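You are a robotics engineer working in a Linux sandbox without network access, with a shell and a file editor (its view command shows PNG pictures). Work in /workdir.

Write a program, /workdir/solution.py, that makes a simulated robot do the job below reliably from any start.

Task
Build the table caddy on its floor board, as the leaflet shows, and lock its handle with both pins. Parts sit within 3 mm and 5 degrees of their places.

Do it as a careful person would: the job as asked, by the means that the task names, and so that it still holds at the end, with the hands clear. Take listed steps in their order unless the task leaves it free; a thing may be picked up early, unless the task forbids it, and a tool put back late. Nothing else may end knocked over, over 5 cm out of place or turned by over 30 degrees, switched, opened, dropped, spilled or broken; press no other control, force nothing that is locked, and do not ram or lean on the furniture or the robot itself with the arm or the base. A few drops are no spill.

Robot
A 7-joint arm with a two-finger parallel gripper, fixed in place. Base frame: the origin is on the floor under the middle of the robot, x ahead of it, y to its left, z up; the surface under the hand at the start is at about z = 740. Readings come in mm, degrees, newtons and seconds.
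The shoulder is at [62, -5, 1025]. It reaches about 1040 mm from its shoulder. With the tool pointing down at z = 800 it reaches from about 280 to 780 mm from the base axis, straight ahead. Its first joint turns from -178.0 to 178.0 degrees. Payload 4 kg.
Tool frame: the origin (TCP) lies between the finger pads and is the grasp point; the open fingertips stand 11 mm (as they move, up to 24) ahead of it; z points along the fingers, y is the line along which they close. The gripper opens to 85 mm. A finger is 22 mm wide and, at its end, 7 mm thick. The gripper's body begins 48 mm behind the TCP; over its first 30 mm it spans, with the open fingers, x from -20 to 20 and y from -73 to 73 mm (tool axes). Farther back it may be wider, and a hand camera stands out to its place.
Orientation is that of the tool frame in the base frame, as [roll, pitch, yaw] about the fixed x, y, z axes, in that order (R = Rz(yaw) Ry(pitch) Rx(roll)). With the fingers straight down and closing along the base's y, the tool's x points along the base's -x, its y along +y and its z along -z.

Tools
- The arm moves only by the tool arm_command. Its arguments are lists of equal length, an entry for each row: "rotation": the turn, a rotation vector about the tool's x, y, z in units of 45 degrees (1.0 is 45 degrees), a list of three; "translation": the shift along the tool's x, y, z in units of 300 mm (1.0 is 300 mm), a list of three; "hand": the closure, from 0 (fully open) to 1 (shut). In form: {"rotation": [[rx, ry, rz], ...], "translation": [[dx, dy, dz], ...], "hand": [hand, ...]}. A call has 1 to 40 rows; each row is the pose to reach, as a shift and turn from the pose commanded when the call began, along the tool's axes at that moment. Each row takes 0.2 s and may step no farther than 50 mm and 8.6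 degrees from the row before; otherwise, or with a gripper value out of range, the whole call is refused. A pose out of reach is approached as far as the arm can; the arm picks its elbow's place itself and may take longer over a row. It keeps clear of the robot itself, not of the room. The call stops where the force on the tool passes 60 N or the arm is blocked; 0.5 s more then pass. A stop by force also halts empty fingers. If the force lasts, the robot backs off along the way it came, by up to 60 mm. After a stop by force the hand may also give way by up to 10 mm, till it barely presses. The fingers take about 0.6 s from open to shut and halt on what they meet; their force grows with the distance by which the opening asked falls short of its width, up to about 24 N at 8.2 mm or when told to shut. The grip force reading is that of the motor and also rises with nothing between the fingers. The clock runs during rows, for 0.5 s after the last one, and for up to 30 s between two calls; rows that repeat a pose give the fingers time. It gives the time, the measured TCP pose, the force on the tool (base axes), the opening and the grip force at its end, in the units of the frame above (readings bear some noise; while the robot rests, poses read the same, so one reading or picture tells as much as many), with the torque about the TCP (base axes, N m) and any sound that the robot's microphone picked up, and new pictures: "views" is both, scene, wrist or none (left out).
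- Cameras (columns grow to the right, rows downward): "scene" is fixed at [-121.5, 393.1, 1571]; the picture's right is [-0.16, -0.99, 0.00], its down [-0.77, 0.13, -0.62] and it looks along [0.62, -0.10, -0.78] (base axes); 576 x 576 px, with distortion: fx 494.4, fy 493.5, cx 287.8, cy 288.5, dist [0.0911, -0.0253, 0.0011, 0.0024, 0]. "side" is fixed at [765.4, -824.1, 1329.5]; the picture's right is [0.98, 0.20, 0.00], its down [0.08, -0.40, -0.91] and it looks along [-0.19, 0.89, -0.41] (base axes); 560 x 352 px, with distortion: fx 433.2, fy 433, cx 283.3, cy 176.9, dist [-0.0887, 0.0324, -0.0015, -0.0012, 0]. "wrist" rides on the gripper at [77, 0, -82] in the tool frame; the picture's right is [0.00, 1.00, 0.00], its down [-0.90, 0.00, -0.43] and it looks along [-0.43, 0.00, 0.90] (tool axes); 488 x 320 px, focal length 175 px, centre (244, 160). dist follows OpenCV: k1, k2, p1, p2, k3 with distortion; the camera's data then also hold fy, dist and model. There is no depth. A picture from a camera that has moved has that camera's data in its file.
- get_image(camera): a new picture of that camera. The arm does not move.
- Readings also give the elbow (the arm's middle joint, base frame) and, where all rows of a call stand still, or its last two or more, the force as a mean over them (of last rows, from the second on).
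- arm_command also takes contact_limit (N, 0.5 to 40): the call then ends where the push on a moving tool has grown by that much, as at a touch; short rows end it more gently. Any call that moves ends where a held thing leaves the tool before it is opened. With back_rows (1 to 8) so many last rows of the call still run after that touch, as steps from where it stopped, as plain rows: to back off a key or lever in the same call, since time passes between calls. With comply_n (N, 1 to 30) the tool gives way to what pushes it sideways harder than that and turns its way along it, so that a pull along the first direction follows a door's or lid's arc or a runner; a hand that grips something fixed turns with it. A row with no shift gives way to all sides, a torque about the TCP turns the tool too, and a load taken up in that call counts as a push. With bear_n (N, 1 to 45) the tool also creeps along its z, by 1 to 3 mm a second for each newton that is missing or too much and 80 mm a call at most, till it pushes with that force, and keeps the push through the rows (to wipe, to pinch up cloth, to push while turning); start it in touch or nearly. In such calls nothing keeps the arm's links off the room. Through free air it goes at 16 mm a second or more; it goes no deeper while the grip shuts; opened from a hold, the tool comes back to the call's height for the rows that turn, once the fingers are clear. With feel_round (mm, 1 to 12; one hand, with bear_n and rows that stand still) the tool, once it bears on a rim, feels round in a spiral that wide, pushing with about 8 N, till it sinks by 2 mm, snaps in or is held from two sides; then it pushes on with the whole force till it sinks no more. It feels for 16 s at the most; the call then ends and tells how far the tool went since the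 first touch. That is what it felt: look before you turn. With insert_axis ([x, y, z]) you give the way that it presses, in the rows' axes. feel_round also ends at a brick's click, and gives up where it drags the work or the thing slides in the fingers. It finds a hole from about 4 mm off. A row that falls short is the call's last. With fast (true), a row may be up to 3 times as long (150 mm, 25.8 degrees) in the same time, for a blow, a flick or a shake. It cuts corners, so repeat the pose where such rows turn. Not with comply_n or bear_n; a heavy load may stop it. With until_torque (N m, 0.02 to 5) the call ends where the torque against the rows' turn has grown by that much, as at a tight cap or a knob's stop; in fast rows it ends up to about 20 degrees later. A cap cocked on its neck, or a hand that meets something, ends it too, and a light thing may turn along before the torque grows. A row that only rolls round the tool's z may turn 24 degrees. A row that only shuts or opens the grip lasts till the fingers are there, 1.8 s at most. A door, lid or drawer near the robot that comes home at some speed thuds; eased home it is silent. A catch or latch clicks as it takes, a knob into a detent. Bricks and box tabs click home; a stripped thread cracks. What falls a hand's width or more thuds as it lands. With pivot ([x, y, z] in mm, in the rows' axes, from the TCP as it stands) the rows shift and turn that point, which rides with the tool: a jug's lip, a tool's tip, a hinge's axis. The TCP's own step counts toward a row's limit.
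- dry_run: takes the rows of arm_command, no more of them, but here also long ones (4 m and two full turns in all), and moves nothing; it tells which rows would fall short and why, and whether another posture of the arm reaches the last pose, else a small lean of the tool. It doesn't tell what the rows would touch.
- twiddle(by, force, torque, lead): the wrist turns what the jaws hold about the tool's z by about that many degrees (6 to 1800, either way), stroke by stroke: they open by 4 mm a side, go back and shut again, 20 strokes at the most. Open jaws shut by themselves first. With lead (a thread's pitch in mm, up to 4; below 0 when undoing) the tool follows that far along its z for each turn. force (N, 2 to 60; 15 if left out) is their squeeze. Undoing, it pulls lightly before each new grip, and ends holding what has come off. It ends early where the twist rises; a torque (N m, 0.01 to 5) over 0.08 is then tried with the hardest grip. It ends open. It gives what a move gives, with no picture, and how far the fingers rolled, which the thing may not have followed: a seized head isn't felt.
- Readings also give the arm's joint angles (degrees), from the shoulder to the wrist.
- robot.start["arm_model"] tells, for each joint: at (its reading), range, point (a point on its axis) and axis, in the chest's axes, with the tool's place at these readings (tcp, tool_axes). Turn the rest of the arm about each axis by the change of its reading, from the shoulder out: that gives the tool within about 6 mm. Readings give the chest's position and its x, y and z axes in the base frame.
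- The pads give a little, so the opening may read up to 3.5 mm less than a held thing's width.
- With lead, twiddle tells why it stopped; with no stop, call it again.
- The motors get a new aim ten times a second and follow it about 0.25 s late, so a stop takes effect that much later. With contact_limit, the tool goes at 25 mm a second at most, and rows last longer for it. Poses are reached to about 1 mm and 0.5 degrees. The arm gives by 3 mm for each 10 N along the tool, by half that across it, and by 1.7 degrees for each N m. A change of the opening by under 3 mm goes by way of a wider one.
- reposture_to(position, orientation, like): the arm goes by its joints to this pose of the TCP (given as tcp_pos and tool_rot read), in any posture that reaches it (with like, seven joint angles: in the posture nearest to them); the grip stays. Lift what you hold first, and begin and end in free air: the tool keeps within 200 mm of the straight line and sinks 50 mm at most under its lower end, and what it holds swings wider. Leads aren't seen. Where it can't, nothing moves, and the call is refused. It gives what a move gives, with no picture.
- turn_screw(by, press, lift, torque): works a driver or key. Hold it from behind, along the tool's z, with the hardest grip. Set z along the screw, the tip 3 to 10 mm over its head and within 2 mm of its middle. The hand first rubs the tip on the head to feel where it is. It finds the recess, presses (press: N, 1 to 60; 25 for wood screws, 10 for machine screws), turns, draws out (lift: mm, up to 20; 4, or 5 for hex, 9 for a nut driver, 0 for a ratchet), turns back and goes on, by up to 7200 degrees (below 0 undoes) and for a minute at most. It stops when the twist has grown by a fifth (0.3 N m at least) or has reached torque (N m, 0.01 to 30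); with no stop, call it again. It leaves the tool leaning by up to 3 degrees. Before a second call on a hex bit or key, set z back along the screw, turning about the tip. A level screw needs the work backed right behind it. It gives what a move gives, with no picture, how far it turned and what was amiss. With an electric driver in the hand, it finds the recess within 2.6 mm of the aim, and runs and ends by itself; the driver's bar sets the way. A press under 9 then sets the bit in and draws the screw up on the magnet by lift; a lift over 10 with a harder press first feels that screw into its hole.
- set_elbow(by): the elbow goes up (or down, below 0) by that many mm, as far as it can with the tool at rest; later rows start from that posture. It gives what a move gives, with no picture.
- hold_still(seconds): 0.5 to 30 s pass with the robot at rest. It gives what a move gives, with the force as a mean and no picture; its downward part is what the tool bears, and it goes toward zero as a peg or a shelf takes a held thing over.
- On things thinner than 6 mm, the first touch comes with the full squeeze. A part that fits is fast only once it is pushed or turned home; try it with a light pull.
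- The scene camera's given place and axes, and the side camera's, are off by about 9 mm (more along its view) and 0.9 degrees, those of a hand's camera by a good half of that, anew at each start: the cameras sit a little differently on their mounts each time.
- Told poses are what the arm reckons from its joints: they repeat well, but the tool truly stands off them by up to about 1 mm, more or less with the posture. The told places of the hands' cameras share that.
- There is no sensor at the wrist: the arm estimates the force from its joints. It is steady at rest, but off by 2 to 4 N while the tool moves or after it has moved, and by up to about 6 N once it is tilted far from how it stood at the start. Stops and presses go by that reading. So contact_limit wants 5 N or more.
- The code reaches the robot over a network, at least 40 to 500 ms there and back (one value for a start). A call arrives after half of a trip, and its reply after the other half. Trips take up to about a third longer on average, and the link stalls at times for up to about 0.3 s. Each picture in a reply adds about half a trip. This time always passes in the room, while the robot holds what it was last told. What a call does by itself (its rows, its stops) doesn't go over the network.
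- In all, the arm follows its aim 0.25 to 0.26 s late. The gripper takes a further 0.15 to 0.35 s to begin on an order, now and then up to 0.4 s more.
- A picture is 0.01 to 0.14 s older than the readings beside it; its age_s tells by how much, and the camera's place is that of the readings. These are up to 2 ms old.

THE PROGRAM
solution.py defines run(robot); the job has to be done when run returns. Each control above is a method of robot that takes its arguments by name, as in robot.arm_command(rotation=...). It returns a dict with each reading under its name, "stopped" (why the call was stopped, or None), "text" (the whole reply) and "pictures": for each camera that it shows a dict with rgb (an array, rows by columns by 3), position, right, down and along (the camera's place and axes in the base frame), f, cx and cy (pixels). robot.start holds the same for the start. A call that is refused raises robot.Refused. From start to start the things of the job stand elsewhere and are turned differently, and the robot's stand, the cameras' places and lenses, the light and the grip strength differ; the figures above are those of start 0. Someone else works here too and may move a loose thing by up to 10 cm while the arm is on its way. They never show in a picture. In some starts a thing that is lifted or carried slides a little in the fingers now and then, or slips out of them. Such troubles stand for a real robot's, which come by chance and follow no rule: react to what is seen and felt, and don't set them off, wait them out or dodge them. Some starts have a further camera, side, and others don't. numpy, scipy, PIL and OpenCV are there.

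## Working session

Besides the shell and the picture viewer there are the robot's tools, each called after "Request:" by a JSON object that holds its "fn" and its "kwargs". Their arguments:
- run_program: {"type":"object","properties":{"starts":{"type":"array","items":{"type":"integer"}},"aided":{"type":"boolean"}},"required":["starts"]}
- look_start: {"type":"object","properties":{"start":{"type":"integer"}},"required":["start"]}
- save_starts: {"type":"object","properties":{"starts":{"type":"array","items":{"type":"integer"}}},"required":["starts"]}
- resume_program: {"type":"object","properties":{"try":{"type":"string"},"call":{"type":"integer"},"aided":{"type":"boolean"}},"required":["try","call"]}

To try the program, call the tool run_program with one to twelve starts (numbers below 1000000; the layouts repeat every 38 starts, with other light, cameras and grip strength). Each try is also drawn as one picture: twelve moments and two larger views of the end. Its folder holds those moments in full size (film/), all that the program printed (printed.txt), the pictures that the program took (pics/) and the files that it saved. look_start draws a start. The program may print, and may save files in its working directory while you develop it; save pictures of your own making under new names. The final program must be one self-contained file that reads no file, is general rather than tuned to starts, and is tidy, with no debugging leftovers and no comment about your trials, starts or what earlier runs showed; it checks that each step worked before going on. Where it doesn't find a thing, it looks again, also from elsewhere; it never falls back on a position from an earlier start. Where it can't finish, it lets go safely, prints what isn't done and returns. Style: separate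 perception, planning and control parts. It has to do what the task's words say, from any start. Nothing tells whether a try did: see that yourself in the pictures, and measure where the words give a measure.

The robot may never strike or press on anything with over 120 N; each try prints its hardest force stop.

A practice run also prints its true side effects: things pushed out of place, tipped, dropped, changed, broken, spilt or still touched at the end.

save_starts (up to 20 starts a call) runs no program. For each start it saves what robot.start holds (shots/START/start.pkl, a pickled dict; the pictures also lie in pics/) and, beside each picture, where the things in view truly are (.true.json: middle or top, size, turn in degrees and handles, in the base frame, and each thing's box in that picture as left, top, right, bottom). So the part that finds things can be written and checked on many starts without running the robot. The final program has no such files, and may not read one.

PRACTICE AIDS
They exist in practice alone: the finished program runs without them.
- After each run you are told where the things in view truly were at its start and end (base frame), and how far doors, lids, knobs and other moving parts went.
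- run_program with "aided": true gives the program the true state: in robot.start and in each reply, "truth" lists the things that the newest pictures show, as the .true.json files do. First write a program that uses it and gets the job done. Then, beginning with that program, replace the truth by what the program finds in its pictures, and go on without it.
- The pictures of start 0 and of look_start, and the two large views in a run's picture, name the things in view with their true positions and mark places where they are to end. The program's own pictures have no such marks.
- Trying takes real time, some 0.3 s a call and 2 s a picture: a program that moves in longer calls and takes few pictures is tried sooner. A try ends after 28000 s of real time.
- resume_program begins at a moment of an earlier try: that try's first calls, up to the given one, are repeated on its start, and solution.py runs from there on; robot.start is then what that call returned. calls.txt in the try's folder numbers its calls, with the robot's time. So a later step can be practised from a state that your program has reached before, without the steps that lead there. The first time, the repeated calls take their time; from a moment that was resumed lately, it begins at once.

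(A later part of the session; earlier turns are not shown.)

View /workdir/v/a.jpg

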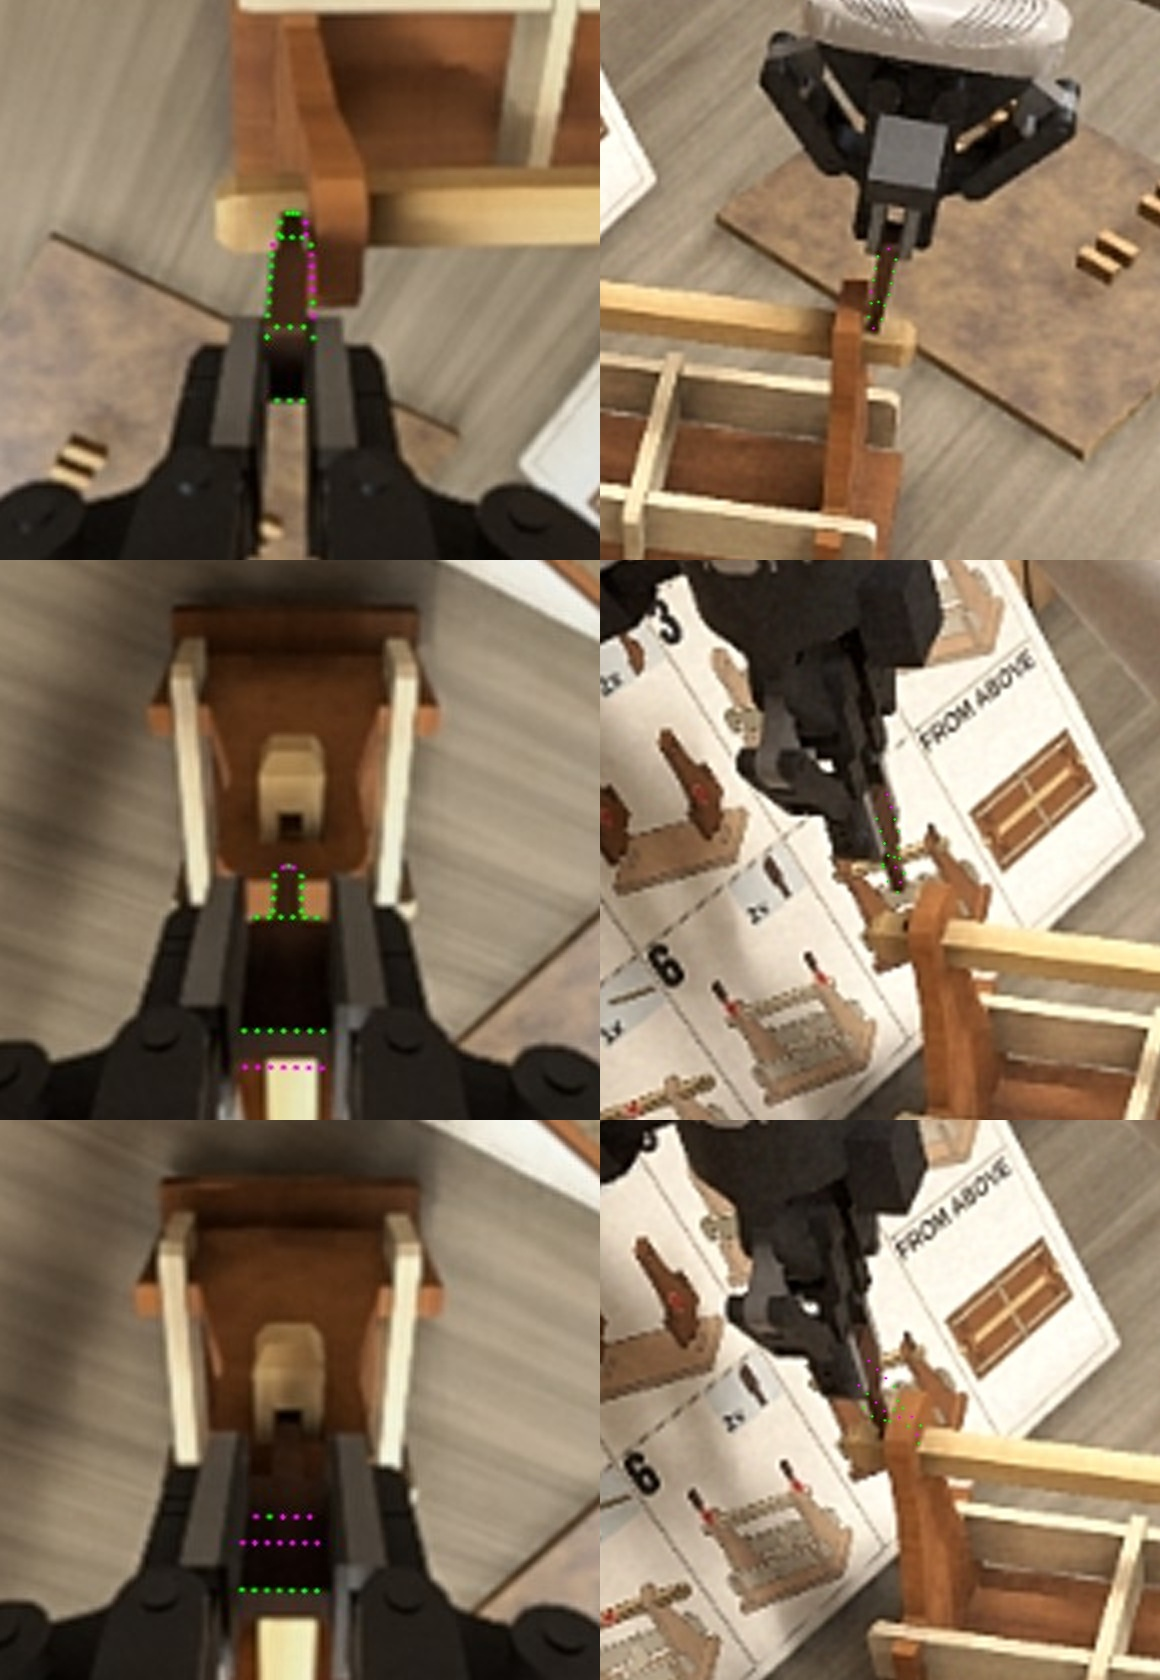

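```bash
cd /workdir && ls && wc -l src/*.py && cat src/a_models.py
```

```text
build.py
dev.py
ed.py
lg.sh
o1.txt
o2.txt
pics
rect.py
runs
sheet.py
shots
solution.py
src
src_v1
start0
t1.py
t10.py
t10b.py
t11.py
t12.py
t13.py
t14.py
t2.py
t3.py
t4.py
t5.py
t6.py
t7.py
t8.py
t9.py
tl.py
v
x_debug.py
x_survey.py
  385 src/a_models.py
  251 src/b_fit.py
   95 src/c_find.py
  236 src/d_scene.py
  358 src/e_plan.py
  319 src/f_control.py
  216 src/g_job.py
 1860 total
"""Builds the table caddy: end boards, side rails, divider, handle bar and two pins.

Sections: geometry, models of the parts and of the hand, perception, planning, control, the job.
Lengths are in mm and angles in degrees; a pose is a 4 x 4 matrix in the robot's base frame.
"""
import contextlib
import functools
import itertools

import cv2
import numpy as np
from scipy.spatial import cKDTree
from scipy.spatial.transform import Rotation

# ======================================================================================
# Geometry
# ======================================================================================

X, Y, Z = np.eye(3)


def turn(vector):
    """Rotation matrix of a rotation vector in degrees."""
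    return Rotation.from_rotvec(np.asarray(vector, float), degrees=True).as_matrix()


def turn_vector(matrix):
    return Rotation.from_matrix(matrix).as_rotvec(degrees=True)


def pose(position=(0, 0, 0), rotation=None):
    result = np.eye(4)
    result[:3, 3] = position
    if rotation is not None:
        result[:3, :3] = rotation
    return result


def flat(x, y, z, yaw=0.0):
    return pose((x, y, z), turn(Z * yaw))


def inverse(frame):
    return pose(-frame[:3, :3].T @ frame[:3, 3], frame[:3, :3].T)


def apply(frame, points):
    return np.asarray(points, float) @ frame[:3, :3].T + frame[:3, 3]


def shifted(frame, offset):
    return pose(frame[:3, 3] + offset, frame[:3, :3])


def unit(vector):
    return vector / np.maximum(np.linalg.norm(vector, axis=-1, keepdims=True), 1e-9)


def bearing(vector):
    return np.degrees(np.arctan2(vector[1], vector[0]))


def wrap(angle):
    return (angle + 180.0) % 360.0 - 180.0


def gap(first, second):
    """Distance and angle between two poses."""
    return (np.linalg.norm(first[:3, 3] - second[:3, 3]),
            np.linalg.norm(turn_vector(first[:3, :3].T @ second[:3, :3])))


def in_pad_plane(change):
    """What is left of a change of pose, in the tool's axes, once flat pads have closed on the thing."""
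    return pose(change[:3, 3] * (1, 0, 1), turn(turn_vector(change[:3, :3]) * Y))


class Boxes:
    """A set of oriented boxes, for lines of sight and for clearances."""

    def __init__(self, centre, half, axes):
        self.centre = np.reshape(centre, (-1, 3)).astype(float)
        self.half = np.reshape(half, (-1, 3)).astype(float)
        self.axes = np.reshape(axes, (-1, 3, 3)).astype(float)

    @staticmethod
    def span(x, y, z):
        limits = np.sort(np.array([x, y, z], float))
        return Boxes(limits.mean(1), (limits[:, 1] - limits[:, 0]) / 2, np.eye(3))

    @staticmethod
    def beam(start, end, side, half_side, half_other, overhang=0.0):
        """A box from one point to another, with one of its cross axes along `side`."""
        start, end = np.asarray(start, float), np.asarray(end, float)
        along = unit(end - start)
        other = unit(np.cross(along, side))
        axes = np.column_stack([np.cross(other, along), other, along])
        return Boxes((start + end) / 2, (half_side, half_other, np.linalg.norm(end - start) / 2 + overhang), axes)

    @staticmethod
    def join(sets):
        sets = list(sets)
        if not sets:
            return Boxes([], [], [])
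        return Boxes(*(np.concatenate([getattr(s, name) for s in sets]) for name in ("centre", "half", "axes")))

    def subset(self, chosen):
        return Boxes(self.centre[chosen], self.half[chosen], self.axes[chosen])

    def moved(self, frame):
        return Boxes(apply(frame, self.centre), self.half, frame[:3, :3] @ self.axes)

    def grown(self, margin):
        return Boxes(self.centre, self.half + margin, self.axes)

    def corners(self):
        signs = np.array(list(itertools.product((-1, 1), repeat=3)))
        return (self.centre[:, None] + np.einsum("bij,bkj->bki", self.axes, signs * self.half[:, None])).reshape(-1, 3)

    def distance_to(self, points):
        """Signed distance of each point to the nearest box (negative inside)."""
        excess = np.abs(np.einsum("pbi,bij->pbj", points[:, None] - self.centre, self.axes)) - self.half
        return (np.linalg.norm(np.maximum(excess, 0), axis=2) + np.minimum(excess.max(2), 0)).min(1)

    def hide(self, eye, points):
        """For each point, whether a box lies between it and the eye."""
        hidden = np.zeros(len(points), bool)
        rays = points - eye
        length = np.linalg.norm(rays, axis=1)
        offset = self.centre - eye
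        along = offset @ (rays / length[:, None]).T
        radius = np.linalg.norm(self.half, axis=1)[:, None]
        near = ((offset ** 2).sum(1)[:, None] - along ** 2 < radius ** 2) & (along - radius < length)
        box, ray = np.nonzero(near)
        origin = np.einsum("bi,bij->bj", -offset, self.axes)[box]
        step = np.einsum("ni,nij->nj", rays[ray], self.axes[box])
        step[np.abs(step) < 1e-9] = 1e-9
        first, second = (-self.half[box] - origin) / step, (self.half[box] - origin) / step
        enter, leave = np.minimum(first, second).max(1), np.maximum(first, second).min(1)
        hidden[ray[(enter < leave) & (enter < 1 - 0.5 / length[ray]) & (leave > 0)]] = True
        return hidden

    def clearance(self, other, enough=40.0):
        """A lower bound of the distance between two sets (separating axes), capped at `enough`."""
        offset = other.centre - self.centre[:, None]
        reach = np.linalg.norm(self.half, axis=1)[:, None] + np.linalg.norm(other.half, axis=1)
        i, j = np.nonzero(np.linalg.norm(offset, axis=2) - reach < enough)
        if len(i) == 0:
            return enough
        a, b = self.axes[i].transpose(0, 2, 1), other.axes[j].transpose(0, 2, 1)
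        crossed = np.cross(a[:, :, None], b[:, None]).reshape(-1, 9, 3)
        size = np.linalg.norm(crossed, axis=2, keepdims=True)
        axes = np.concatenate([a, b, np.where(size > 0.05, crossed / np.maximum(size, 0.05), a[:, :1])], axis=1)
        apart = (np.abs(axes @ offset[i, j][..., None]) - np.abs(axes @ self.axes[i]) @ self.half[i][..., None]
                 - np.abs(axes @ other.axes[j]) @ other.half[j][..., None])
        return min(enough, apart.max(1).min())


# ======================================================================================
# Models
# ======================================================================================

TABLE_Z = 740.0
SLOT_X = 95.0          # end boards from the middle of the floor
RAIL_Y = 42.0          # side rails from the middle of the floor
RAIL_Z = 42.0          # middle of rails and divider above the floor
HOLE_Z = 145.0         # the handle's axis above the floor
END_TOP = 171.0
TENON = 15.4
PIN_X = 106.0          # pin holes from the middle of the handle bar
PIN_SHANK = 24.0
PIN_HEAD = 32.0
LEAFLET_LEAN = 28.5
LEAFLET_HEIGHT = 301.0


class Shape:
    """A rigid thing: its edges (two ends, two face normals), its solid boxes and its wood."""

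    def __init__(self, wood, edges, boxes, twins=()):
        self.wood = wood
        self.edges = np.array(edges, float).reshape(-1, 4, 3)
        self.boxes = Boxes.join(boxes)
        self.twins = [np.eye(4)] + [pose(rotation=turn(axis * 180)) for axis in twins]
        self.corners = self.boxes.corners()
        self.low, self.high = self.corners.min(0), self.corners.max(0)
        self.middle = (self.low + self.high) / 2


def prism_edges(outline, half, frame=np.eye(4)):
    """Edges of an x-z outline (anticlockwise; clockwise for a hole) drawn out along y."""
    points = np.array([(x, 0.0, z) for x, z in outline])
    following = np.roll(points, -1, axis=0)
    normals = unit(np.cross(Y, following - points))
    edges = []
    for i, (a, b, normal) in enumerate(zip(points, following, normals)):
        edges += [(a + side * half * Y, b + side * half * Y, normal, side * Y) for side in (-1, 1)]
        if normal @ normals[i - 1] < 0.9:
            edges.append((a - half * Y, a + half * Y, normal, normals[i - 1]))
    return [(*apply(frame, edge[:2]), *(np.array(edge[2:]) @ frame[:3, :3].T)) for edge in edges]


def post_edges(rings, frame=np.eye(4)):
    """Edges of a stack of rectangles (half x, half y, z), lowest first."""
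    signs = np.array([(1, -1), (1, 1), (-1, 1), (-1, -1)])
    points = np.array([[(sx * hx, sy * hy, z) for sx, sy in signs] for hx, hy, z in rings], float)
    sides = unit(np.cross(np.roll(points, -1, axis=1)[:-1] - points[:-1], points[1:] - points[:-1]))
    faces = np.concatenate([np.tile(-Z, (1, 4, 1)), sides, np.tile(Z, (1, 4, 1))])
    edges = []
    for level, i in itertools.product(range(len(rings)), range(4)):
        edges.append((points[level, i], points[level, (i + 1) % 4], faces[level, i], faces[level + 1, i]))
        if level:
            edges.append((points[level - 1, i], points[level, i], faces[level, i], faces[level, i - 1]))
    return [(*apply(frame, edge[:2]), *(np.array(edge[2:]) @ frame[:3, :3].T)) for edge in edges]


def mirrored(right_half):
    return list(right_half) + [(-x, z) for x, z in reversed(right_half)]


def opening(x, z, half_x, half_z):
    return [(x - half_x, z - half_z), (x - half_x, z + half_z), (x + half_x, z + half_z), (x + half_x, z - half_z)]


def both_sides(x, y, z):
    return [Boxes.span(np.multiply(x, side), y, z) for side in (-1, 1)]


def floor_shape():
    """Origin in the middle of the top face; x is the long way."""
    lying = pose((0, 0, -8), turn(X * 90))
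    edges = prism_edges(mirrored([(120, -56), (120, 56)]), 8, lying)
    for side in (-1, 1):
        rim = prism_edges(opening(side * SLOT_X, 0, 6.3, 20.3), 8, lying)
        edges += [edge for edge in rim if min(edge[0][2], edge[1][2]) > -1]
    z = (-16, 0)
    boxes = [Boxes.span((-88.7, 88.7), (-56, 56), z), Boxes.span((-120, 120), (20.3, 56), z),
             Boxes.span((-120, 120), (-56, -20.3), z), *both_sides((101.3, 120), (-56, 56), z)]
    return Shape("orange", edges, boxes, [Z])


def end_board_shape():
    """Origin in the middle of the shoulder line above the tenon; y is the thickness."""
    outline = mirrored([(20, -TENON), (20, 0), (56, 0), (56, 60), (47.4, 60), (46.35, 59), (46.35, 42), (37.65, 42),
                        (37.65, 59), (36.6, 60), (33, 60), (20, 115), (20, 158), (17, 166), (10, END_TOP)])
    edges = [edge for edge in prism_edges(outline, 6) if max(edge[0][2], edge[1][2]) > -0.1
             and min(edge[0][2], edge[1][2]) > -0.1]
    edges += post_edges([(19, 4.5, -TENON), (20, 6, 1.8 - TENON), (20, 6, 0)])[:-8]
    edges += [(np.array([sx * 20, sy * 6, 1.8 - TENON]), np.array([sx * 20, sy * 6, 0]), sx * X, sy * Y)
              for sx in (-1, 1) for sy in (-1, 1)]
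    edges += prism_edges(opening(0, HOLE_Z, 8.5, 8.5), 6)
    y = (-6, 6)
    boxes = [Boxes.span((-20, 20), y, (1.8 - TENON, HOLE_Z - 8.5)), Boxes.span((-19, 19), (-4.5, 4.5), (-TENON, 0)),
             Boxes.span((-56, 56), y, (0, 42)), Boxes.span((-37.6, 37.6), y, (42, 59.6)),
             Boxes.span((-16.5, 16.5), y, (HOLE_Z + 8.5, 166)), Boxes.span((-10, 10), y, (166, END_TOP)),
             *both_sides((46.4, 56), y, (42, 59.8)), *both_sides((8.5, 20), y, (HOLE_Z - 8.5, 158.5))]
    boxes += [Boxes.beam((side * 26.2, 0, 58.4), (side * 13.2, 0, 113.4), Y, 6, 7) for side in (-1, 1)]
    return Shape("orange", edges, boxes, [Z])


def slat_shape(half_length, notch_x, notch_half, top_notch):
    """A side rail or the divider. Origin in its middle; y is the thickness; the two notches face down."""
    inner, outer = notch_x - notch_half, notch_x + notch_half
    half = [(inner - 1.2, -18), (inner, -16.8), (inner, 0), (outer, 0), (outer, -16.8), (outer + 1.2, -18),
            (half_length, -18), (half_length, 14), (half_length - 4, 18)]
    if top_notch:
        half += [(top_notch + 1.2, 18), (top_notch, 16.8), (top_notch, 0)]
    y = (-4, 4)
    boxes = [Boxes.span((-inner, inner), y, (-18, 0)), *both_sides((outer, half_length), y, (-18, 14)),
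             *both_sides((top_notch + 0.6 if top_notch else 0, half_length - 3.8), y, (0, 18))]
    return Shape("pale", prism_edges(mirrored(half), 4), boxes, [Z])


def bar_shape():
    """Origin in its middle; x is the long way and the pin holes run along z."""
    edges = post_edges([(5.5, 5.5, -125), (8, 8, -121), (8, 8, 121), (5.5, 5.5, 125)], pose(rotation=turn(Y * 90)))
    for side in (-1, 1):
        rim = prism_edges(opening(side * PIN_X, 0, 3.3, 3.3), 8, pose(rotation=turn(X * 90)))
        edges += [edge for edge in rim if abs(edge[0][2] - edge[1][2]) < 1]
    boxes = [Boxes.span((-121, 121), (-8, 8), (-8, 8)), Boxes.span((-125, 125), (-5.5, 5.5), (-5.5, 5.5))]
    return Shape("yellow", edges, boxes, [X, Y, Z])


def pin_shape():
    """Origin under the head; y is the thickness."""
    edges = post_edges([(7.9, 3.9, 0), (7.9, 3.9, PIN_HEAD)])
    edges += [edge for edge in post_edges([(2, 2, -PIN_SHANK), (3, 3, 2.5 - PIN_SHANK), (3, 3, 0)])
              if min(edge[0][2], edge[1][2]) < -1]
    boxes = [Boxes.span((-7.9, 7.9), (-3.9, 3.9), (0, PIN_HEAD)), Boxes.span((-3, 3), (-3, 3), (2.5 - PIN_SHANK, 0)),
             Boxes.span((-2, 2), (-2, 2), (-PIN_SHANK, 0))]
    return Shape("dark", edges, boxes, [Z])


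def parts_board_shape(holders):
    """Origin in the middle of the board's top; holders are blocks (x, y, half x, half y, height)."""
    edges = post_edges([(105, 135, -9), (105, 135, 0)])
    boxes = [Boxes.span((-105, 105), (-135, 135), (-9, 0))]
    for x, y, half_x, half_y, height in holders:
        edges += post_edges([(half_x, half_y, 0), (half_x, half_y, height)], pose((x, y, 0)))[4:]
        boxes.append(Boxes.span((x - half_x, x + half_x), (y - half_y, y + half_y), (0, height)))
    return Shape("board", edges, boxes)


def leaflet_shape():
    """Origin in the middle of the sheet's lower edge; the sheet leans back toward +y."""
    leaning = pose(rotation=turn(X * -LEAFLET_LEAN))
    edges = post_edges([(210, 0.5, 0), (210, 0.5, LEAFLET_HEIGHT)], leaning)
    edges = [edge for edge in edges if min(apply(inverse(leaning), edge[:2])[:, 1]) < 0]
    return Shape("paper", edges, [Boxes.span((-210, 210), (-0.5, 0.5), (0, LEAFLET_HEIGHT)).moved(leaning)])


FLOOR = floor_shape()
END_BOARD = end_board_shape()
RAIL = slat_shape(116, SLOT_X, 6.35, 4.35)
DIVIDER = slat_shape(56, RAIL_Y, 4.35, 0)
BAR = bar_shape()
PIN = pin_shape()
LEAFLET = leaflet_shape()
END_KIT = parts_board_shape([(-60, 45, 18.9, 33, 17.9), (5, 45, 18.9, 33, 17.9), (70, -60, 11.7, 11.7, 26),
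                             (70, 20, 11.7, 11.7, 26), (-30, -93.8, 20, 4, 12), (-30, -76.2, 20, 4, 12)])
RAIL_KIT = parts_board_shape([(x + side * 8.8, y, 4, 12, 12) for x in (15, 73) for y in (-60, 60) for side in (-1, 1)])
KITS = {"end kit": END_KIT, "rail kit": RAIL_KIT}

# Each part: its shape, the board that it is delivered on and its place there.
PARTS = {
    "end board 1": (END_BOARD, "end kit", flat(5, 45, 17.9, 90)),
    "end board 2": (END_BOARD, "end kit", flat(-60, 45, 17.9, 90)),
    "side rail 1": (RAIL, "rail kit", flat(15, 0, 18, 90)),
    "side rail 2": (RAIL, "rail kit", flat(73, 0, 18, 90)),
    "divider": (DIVIDER, "end kit", flat(-30, -85, 18, 0)),
    "pin 1": (PIN, "end kit", flat(70, -60, 26, 90)),
    "pin 2": (PIN, "end kit", flat(70, 20, 26, 90)),
}

# Where the leaflet puts the parts: the pins in the handle bar's frame, the others in the floor board's.
SEATS = {
    END_BOARD: [flat(x, 0, 0, 90) for x in (-SLOT_X, SLOT_X)],
    RAIL: [flat(0, y, RAIL_Z) for y in (-RAIL_Y, RAIL_Y)],
    DIVIDER: [flat(0, 0, RAIL_Z, 90)],
    BAR: [flat(0, 0, HOLE_Z)],
    PIN: [flat(x, 0, 8, 90) for x in (-PIN_X, PIN_X)],
}

FULL_OPENING = 85.0
HAND_CAMERA = np.array([77.0, 0.0, -82.0])


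def fingertip(width):
    """How far the fingertips stand ahead of the TCP at this opening."""
    return np.sqrt(57.15 ** 2 - (width / 2 - 5.7) ** 2) - 32.9


@functools.lru_cache(64)
def finger_boxes(width):
    """The two pads with their backs, in the tool frame."""
    tip, inner = fingertip(width), width / 2
    boxes = []
    for side in (-1, 1):
        y = side * np.array([inner, inner + 6.5])
        boxes += [Boxes.span((-11, 11), y, (tip - 37.5, tip - 2.5)), Boxes.span((-8.5, 8.5), y, (tip - 3, tip)),
                  Boxes.span((-7.5, 7.5), side * np.array([inner + 6.5, inner + 13.5]), (tip - 45, tip - 6))]
    return Boxes.join(boxes)


@functools.lru_cache(64)
def palm_boxes(width):
    """The finger links, the gripper's body, its cameras and the wrist, in the tool frame."""
    tip, inner, share = fingertip(width), width / 2, width / FULL_OPENING
    boxes = [Boxes.span((-20, 20), (-24, 24), (-70, -48.5)), Boxes.span((-20, 20), (-43, 43), (-102, -64)),
             Boxes.span((-56, -34), (-18, 18), (-122, -83)), Boxes.span((35, 82), (-46, 46), (-170, -136)),
             Boxes((84, 0, -97), (13, 14, 13), turn(Y * -25.4)), Boxes.beam((35, 0, -122), (72, 0, -107), Y, 8, 5)]
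    for yaw in (0, 45):
        boxes += [Boxes((0, 0, -150), (36, 36, 50), turn(Z * yaw)), Boxes((0, 0, -280), (43, 43, 80), turn(Z * yaw))]
    for side in (-1, 1):
        joint, heel = (0, side * (inner + 7), tip - 43), (0, side * (inner + 25), tip - 50)
        knuckle = (0, side * (56 + 22 * share - 15 * share ** 2), -65 - 23 * share)
        boxes += [Boxes.beam((0, side * 12.7, -76), joint, X, 18, 6, 4), Boxes.beam(joint, heel, X, 14, 6, 3),
                  Boxes.beam(heel, knuckle, X, 14, 6.5, 6), Boxes.beam((0, side * 31, -84), knuckle, X, 8, 9)]
    return Boxes.join(boxes)


def hand_boxes(width):
    return Boxes.join([finger_boxes(width), palm_boxes(width)])
```

```bash
cd /workdir && cat src/b_fit.py src/c_find.py
```

```text
# ======================================================================================
# Perception
# ======================================================================================

class Body:
    """A thing in the room. Its pose is kept relative to the thing that it sits in, if any."""

    def __init__(self, name, shape, local=None, parent=None):
        self.name, self.shape, self.parent = name, shape, parent
        self.local = np.eye(4) if local is None else local
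        self.anchor = self.local        # where it was set down; its play in a socket is reckoned from there

    @property
    def pose(self):
        return self.parent.pose @ self.local if self.parent else self.local

    def put(self, frame, parent=None):
        self.parent = parent
        self.local = self.anchor = inverse(parent.pose) @ frame if parent else frame

    def boxes(self):
        return self.shape.boxes.moved(self.pose)

    def middle(self):
        return apply(self.pose, self.shape.middle)

    def lineage(self):
        return [self] + (self.parent.lineage() if self.parent else [])


class View:
    """A picture with its camera. `mount` is a Body whose pose corrects the camera's told place."""

    def __init__(self, name, picture, mount, robot_boxes):
        self.name, self.mount, self.robot_boxes = name, mount, robot_boxes
        self.rgb = np.asarray(picture["rgb"])
        self.image = self.rgb.astype(np.float32)
        axes = np.column_stack([picture["right"], picture["down"], picture["along"]])
        self.told = pose(picture["position"], Rotation.from_matrix(axes).as_matrix())
        self.focal = np.array([picture["f"], picture.get("fy") or picture["f"]], float)
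        self.centre = np.array([picture["cx"], picture["cy"]], float) - 0.5    # told from the first pixel's corner
        self.distortion = np.array(picture["dist"], float) if picture.get("dist") is not None else np.zeros(5)
        self.size = np.array(self.rgb.shape[1::-1])
        self.slack = Body("slack", None)

    @property
    def pose(self):
        return self.told @ self.mount.local @ self.slack.local

    def project(self, points):
        """Pixel places (far outside for what is behind or beside the camera) and camera coordinates."""
        local = apply(inverse(self.pose), points)
        plane = local[..., :2] / np.maximum(local[..., 2:], 1.0)
        x, y = plane[..., 0], plane[..., 1]
        k1, k2, p1, p2, k3 = self.distortion
        r2 = x * x + y * y
        scale = 1 + r2 * (k1 + r2 * (k2 + r2 * k3))
        bent = np.stack([x * scale + 2 * p1 * x * y + p2 * (r2 + 2 * x * x),
                         y * scale + p1 * (r2 + 2 * y * y) + 2 * p2 * x * y], axis=-1)
        outside = (local[..., 2] < 15) | (r2 > 1.4 * np.sum((self.size / 2 / self.focal) ** 2))
        return np.where(outside[..., None], -1e4, bent * self.focal + self.centre), local

    def shows(self, pixels, margin=3):
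        return np.all((pixels >= margin) & (pixels <= self.size - 1 - margin), axis=-1)

    def sees(self, points, solids):
        """Which points lie in the picture with nothing in front of them."""
        seen = self.shows(self.project(points)[0])
        seen[seen] = ~Boxes.join([solids, self.robot_boxes]).hide(self.pose[:3, 3], points[seen])
        return seen


def lookup(image, pixels):
    """Bilinear values of an image at an (n, m, 2) array of pixel places."""
    pixels = pixels.astype(np.float32)
    blocks = [cv2.remap(image, pixels[i:i + 30000], None, cv2.INTER_LINEAR, borderMode=cv2.BORDER_REPLICATE)
              for i in range(0, len(pixels), 30000)]
    return np.concatenate(blocks)


class EdgeSamples:
    """Points on the edges of some bodies that a view should show."""

    def __init__(self, view, bodies, solids, spacing=3.0):
        self.view, self.bodies = view, bodies
        eye = view.pose[:3, 3]
        columns = []
        for index, body in enumerate(bodies):
            edges = body.shape.edges
            local_eye = apply(inverse(body.pose), eye)
            middles = edges[:, :2].mean(1)
            facing = np.einsum("eki,ei->ek", edges[:, 2:], unit(local_eye - middles))
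            along = edges[:, 1] - edges[:, 0]
            sight = middles - local_eye
            pixels = view.focal[0] * np.linalg.norm(np.cross(along, unit(sight)), axis=1) / np.linalg.norm(sight, axis=1)
            counts = np.where((facing.max(1) > 0) & (pixels > 2.5), np.clip(pixels / spacing, 1, 70), 0).astype(int)
            edge = np.repeat(np.arange(len(edges)), counts)
            rank = np.arange(len(edge)) - np.repeat(np.cumsum(counts) - counts, counts)
            inset = np.minimum(0.8 / pixels[edge], 0.3)
            share = inset + (1 - 2 * inset) * (rank + 0.5) / counts[edge]
            points = edges[edge, 0] + share[:, None] * along[edge]
            lifted = apply(body.pose, points + 0.15 * unit(edges[edge, 2] + edges[edge, 3]))
            keep = view.sees(lifted, solids) if len(edge) else np.zeros(0, bool)
            columns.append((np.full(keep.sum(), index), edge[keep] + 1000 * index, points[keep],
                            unit(along[edge[keep]]), facing[edge[keep]].min(1) < 0.03))
        self.owner, self.edge, self.points, self.directions, self.outline = (np.concatenate(c) for c in zip(*columns))
        self.count = len(self.owner)
        if self.count:
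            self.place()
            crowding = self.nearest_parallel()
            self.blur = np.minimum(crowding, 3.5 - crowding).clip(0)
            _, edge, members = np.unique(self.edge, return_inverse=True, return_counts=True)
            self.shared_variance = members[edge] * (0.12 + 0.45 * self.blur) ** 2    # one edge's samples err alike

    def place(self):
        frames = np.array([body.pose for body in self.bodies])[self.owner]
        self.world = np.einsum("nij,nj->ni", frames[:, :3, :3], self.points) + frames[:, :3, 3]
        self.pixels, self.local = self.view.project(self.world)
        ahead = self.view.project(self.world + 0.2 * np.einsum("nij,nj->ni", frames[:, :3, :3], self.directions))[0]
        self.tangent = unit(ahead - self.pixels)
        self.normal = self.tangent[:, ::-1] * (-1, 1)

    def nearest_parallel(self):
        """Pixels from each sample to the next edge beside it; close edges blur into one."""
        pairs = cKDTree(self.pixels).query_pairs(5.0, output_type="ndarray")
        i, j = np.concatenate([pairs, pairs[:, ::-1]]).T
        offset = self.pixels[j] - self.pixels[i]
        beside = ((self.edge[i] != self.edge[j]) & (np.abs(np.sum(self.tangent[i] * self.tangent[j], axis=1)) > 0.9)
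                  & (np.abs(np.sum(offset * self.tangent[i], axis=1)) < 2.2))
        distance = np.full(self.count, 9.0)
        np.minimum.at(distance, i[beside], np.abs(np.sum(offset * self.normal[i], axis=1))[beside])
        return distance

    def profile(self, reach):
        """Places along each sample's normal, half a pixel apart, with the picture's slope and contrast there."""
        self.place()
        steps = np.arange(-np.ceil(reach) - 2, np.ceil(reach) + 2.01, 0.5)
        line = self.pixels[:, None] + steps[:, None] * self.normal[:, None]
        colours = sum(lookup(self.view.image, line + shift * self.tangent[:, None]) for shift in (-1, 0, 1)) / 3
        slope = np.linalg.norm(colours[:, 3:] - colours[:, :-3], axis=2)
        level = (colours[:, 1:-2].mean(2) + colours[:, 2:-1].mean(2)) / 2
        return (steps[3:] + steps[:-3]) / 2, slope, slope / (level + 40)

    def measure(self, reach):
        """Offset along the normal to the likeliest edge in the picture, and that edge's contrast."""
        places, slope, contrast = self.profile(reach)
        places, middle, contrast = places[1:-1], slope[:, 1:-1], contrast[:, 1:-1]
        peak = (middle >= slope[:, :-2]) & (middle > slope[:, 2:]) & (np.abs(places) <= reach + 0.25)
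        merit = np.where(peak, np.minimum(contrast, 0.35) * np.exp(-0.8 * (places / reach) ** 2), 0)
        best, rows = merit.argmax(1), np.arange(self.count)
        left, top, right = (slope[rows, best + k] for k in range(3))
        offset = places[best] + 0.25 * (right - left) / np.maximum(2 * top - left - right, 1e-6)
        return offset, np.where(merit[rows, best] > 0, contrast[rows, best], 0.0)

    def jacobian(self, unknowns):
        """Pixels along each sample's normal for each mm and degree that the unknown bodies and cameras move."""
        x, y, z = self.local.T
        scaled = self.normal * self.view.focal / z[:, None]
        pull = np.column_stack([scaled, -(scaled[:, 0] * x + scaled[:, 1] * y) / z]) @ self.view.pose[:3, :3].T
        movers = [(mover, mover.pose, 1, self.owner == i) for i, body in enumerate(self.bodies) for mover in body.lineage()]
        movers += [(mover, self.view.pose, -1, slice(None)) for mover in (self.view.mount, self.view.slack)]
        rows = np.zeros((self.count, len(unknowns), 6))
        for mover, frame, sign, which in movers:
            if mover in unknowns:
                moment = np.cross(self.world[which] - frame[:3, 3], pull[which]) * np.radians(1)
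                rows[which, unknowns.index(mover)] = sign * np.hstack([pull[which] @ frame[:3, :3], moment @ frame[:3, :3]])
        return rows.reshape(self.count, -1)


def spread(shift, angle):
    """Standard deviations of a pose along and about its own three axes."""
    return np.concatenate([np.broadcast_to(shift, 3), np.broadcast_to(angle, 3)]).astype(float)


def solids_of(bodies):
    return Boxes.join(body.boxes() for body in bodies).grown(-0.05)


def visible_edges(views, bodies, everything):
    solids = solids_of(everything)
    return [samples for samples in (EdgeSamples(view, bodies, solids) for view in views) if samples.count]


def move_by(unknowns, step):
    for body, change in zip(unknowns, step.reshape(-1, 6)):
        body.local = body.local @ pose(change[:3], turn(change[3:]))


def search_edges(views, tracked, everything, freedom):
    """Tries thousands of moves of the bodies in `freedom` (Body: spread) and makes the one that hits most edges."""
    unknowns, deviation = list(freedom), np.concatenate(list(freedom.values()))
    samples = visible_edges(views, tracked, everything)
    if not samples:
        return
    random, reach = np.random.default_rng(0), 40
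    rows = np.concatenate([s.jacobian(unknowns) for s in samples]) * deviation
    strength = np.concatenate([np.minimum(s.profile(reach)[2] / 0.2, 1) * (0.5 + 0.5 * s.outline[:, None]) for s in samples])
    chosen = random.permutation(np.nonzero(np.linalg.norm(rows, axis=1) > 0.5)[0])[:500]
    if len(chosen) < 6:
        return
    rows, strength = rows[chosen], strength[chosen].astype(np.float32)
    trials = np.vstack([np.zeros(len(deviation)), 1.3 * random.normal(size=(4000, len(deviation)))])
    for pixels in (5.0, 3.0, 2.0, 1.2, 0.7, 0.4):
        blurred = cv2.GaussianBlur(strength, (41, 1), max(pixels, 1.0))
        columns = np.clip(np.round(2 * trials @ rows.T + strength.shape[1] // 2).astype(int), 0, strength.shape[1] - 1)
        merit = blurred[np.arange(len(rows)), columns].mean(1) - 0.003 * np.sum(trials ** 2, axis=1)
        best = trials[np.argsort(-merit)[:40]]
        shape = np.linalg.inv(rows.T @ rows / len(rows) / (0.6 * pixels) ** 2 + 6 * np.eye(len(deviation)))
        noise = random.normal(size=(1600, len(deviation))) @ np.linalg.cholesky(shape).T
        trials = np.vstack([best, np.repeat(best, 40, axis=0) + noise])
    move_by(unknowns, best[0] * deviation)


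def fit_edges(views, tracked, everything, freedom, search=False, reaches=(3, 2, 1.3)):
    """Moves the bodies and cameras in `freedom` (Body: spread) till the tracked edges lie on those in the pictures.

    Returns the remaining standard deviations of each of them.
    """
    unknowns = list(freedom)
    prior = [body.local.copy() for body in unknowns]
    stiffness = np.concatenate(list(freedom.values())) ** -2.0
    normal_matrix = np.diag(stiffness)
    if search:
        search_edges(views, tracked, everything, freedom)
    for reach in reaches:
        samples = visible_edges(views, tracked, everything)
        for _ in range(2 if samples else 0):
            offsets, contrast = np.concatenate([s.measure(reach) for s in samples], axis=1)
            rows = np.concatenate([s.jacobian(unknowns) for s in samples])
            variance = (0.15 + 0.02 / np.maximum(contrast, 1e-3)) ** 2 + np.concatenate([s.shared_variance for s in samples])
            changes = [inverse(start) @ body.local for start, body in zip(prior, unknowns)]
            drift = np.concatenate([np.r_[c[:3, 3], turn_vector(c[:3, :3])] for c in changes])
            step = np.zeros(len(stiffness))
            for width in (1.0, 0.5, 0.3, 0.3):
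                weights = (contrast > 0.04) / variance / (1 + ((offsets - rows @ step) / (width * reach)) ** 2) ** 2
                normal_matrix = rows.T @ (rows * weights[:, None]) + np.diag(stiffness)
                step = np.linalg.solve(normal_matrix, rows.T @ (weights * offsets) - stiffness * drift)
            move_by(unknowns, step)
    return dict(zip(unknowns, np.sqrt(np.diag(np.linalg.inv(normal_matrix))).reshape(-1, 6)))


def edge_support(views, bodies, everything):
    """The share of these bodies' outlines that the pictures confirm, and how many points were tried."""
    found = tried = 0
    for samples in visible_edges(views, bodies, everything):
        offset, contrast = samples.measure(1.5)
        found += np.sum((np.clip(contrast / 0.08, 0, 1) * (np.abs(offset) < 0.8 + 0.5 * samples.blur))[samples.outline])
        tried += np.sum(samples.outline)
    return found / max(tried, 1), tried


def colour_features(view):
    """Warmth (log of red over blue) and log brightness of each pixel."""
    level = np.log(cv2.GaussianBlur(view.image, (0, 0), 0.7) + 4)
    return level[..., 0] - level[..., 2], level.mean(2)


def usual_colour(view):
    """Warmth and brightness of the table, which fills most of the middle of a distant picture."""
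    rows, columns = (slice(n // 5, n - n // 5) for n in view.rgb.shape[:2])
    return np.array([np.median(feature[rows, columns]) for feature in colour_features(view)])


def wood_likeness(view, wood, usual):
    """For each pixel, from 0 to about 1, how much it looks like this wood."""
    warmth, brightness = (feature - level for feature, level in zip(colour_features(view), usual))
    if wood == "orange":
        return np.clip((warmth - 0.15) / 0.35, 0, 1)
    if wood == "dark":
        return np.clip((warmth - 0.1) / 0.25, 0, 1) * np.clip(-brightness / 0.5, 0, 1)
    if wood == "paper":
        return np.clip((0.03 - warmth) / 0.15, 0, 1) * np.clip((brightness + 0.3) / 0.4, 0, 1)
    return np.clip((brightness + 0.3) / 0.5, 0, 2.5) * np.clip((0.55 - warmth) / 0.2, 0, 1)


def uncovered(view, boxes):
    """1 where none of the boxes shows in the picture, else 0."""
    mask = np.ones(view.rgb.shape[:2], np.float32)
    for corners in view.project(boxes.corners())[0].reshape(-1, 8, 2):
        corners = corners[corners[:, 0] > -5e3]
        if len(corners) > 2:
            cv2.fillConvexPoly(mask, cv2.convexHull(np.round(corners).astype(np.int32)), 0)
    return mask


def probes(shape, frame, count=60):
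    """Points on the most telling face of a shape, and points just around that face."""
    axes = frame[:3, :3] @ shape.boxes.axes[0]
    corners = shape.corners @ shape.boxes.axes[0]
    low, high = corners.min(0), corners.max(0)
    normal = np.argmin(high - low) if shape.wood in ("orange", "paper") else np.argmax(np.abs(axes[2]))
    border = np.clip(0.08 * np.median(high - low), 6, 16)
    ranges = [np.arange(a - border + 1, b + border, max(2.0, border / 3)) for a, b in zip(low, high)]
    ranges[normal] = [high[normal] if axes[2, normal] > 0 else low[normal]]
    grid = np.stack(np.meshgrid(*ranges), axis=-1).reshape(-1, 3)
    distance = shape.boxes.distance_to(grid @ shape.boxes.axes[0].T)
    points = grid @ axes.T + frame[:3, 3]
    random = np.random.default_rng(0)
    return [random.permutation(points[chosen])[:count] for chosen in (distance < 0.5, distance > border / 2)]


def propose(views, usual, members, seed, centre, radius, covers, count, headings=(0, 360)):
    """The likeliest poses of a rigid group, found by its colours.

    `members` lists (shape, pose in the group); `seed` is the group's pose at x = y = 0 before it is turned about
    the vertical within `headings`; `covers` are boxes whose pixels say nothing. Returns (score, pose), best first.
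    """
    cell, level_step = 4.0, 4.0
    points, weights, woods = [], [], []
    for shape, local in members:
        for sign, group in zip((1, -1), probes(shape, seed @ local, 120 // len(members))):
            points += list(group)
            weights += [sign / len(group) / len(members)] * len(group)
            woods += [shape.wood] * len(group)
    points = np.array(points)
    extent = np.linalg.norm(points[:, :2], axis=1).max()
    pad, size = int(extent / cell) + 2, 2 * int(radius / cell) + 1
    ticks = cell * (np.arange(size + 2 * pad) - pad - size // 2)
    ground = np.stack(np.meshgrid(centre[0] + ticks, centre[1] + ticks, indexing="ij"), axis=-1)
    if np.ptp(points[:, 2]) > 60:
        level_step = 12.0
    keys = [(wood, level_step * round(z / level_step)) for wood, z in zip(woods, points[:, 2])]
    masks = [uncovered(view, Boxes.join([covers, view.robot_boxes])) for view in views]
    pictures = {wood: [np.dstack([wood_likeness(view, wood, usual[view.name]) * mask, mask])
                       for view, mask in zip(views, masks)] for wood in set(woods)}
    plans = {}
    for wood, z in set(keys):
        total = np.zeros(ground.shape, np.float32)
        for view, picture in zip(views, pictures[wood]):
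            pixels = view.project(np.dstack([ground, np.full(ground.shape[:2], z)]))[0].astype(np.float32)
            total += cv2.remap(picture, pixels, None, cv2.INTER_LINEAR)
        plans[wood, z] = (total[..., 0] + 0.04) / (total[..., 1] + 0.1)
    yaws = np.arange(*headings, 360 / np.clip(extent, 24, 120))
    scores = np.zeros((len(yaws), size, size), np.float32)
    for score, yaw in zip(scores, yaws):
        cells = np.round(points @ turn(Z * yaw).T / cell).astype(int) + pad
        for (i, j, _), key, weight in zip(cells, keys, weights):
            score += np.float32(weight) * plans[key][i:i + size, j:j + size]
    found = []
    for _ in range(count):
        k, i, j = np.unravel_index(scores.argmax(), scores.shape)
        found.append((scores[k, i, j], flat(*ground[i + pad, j + pad], 0, yaws[k]) @ seed))
        scores[np.abs(wrap(yaws - yaws[k])) < 20, max(i - 5, 0):i + 6, max(j - 5, 0):j + 6] = -1
    return found
```

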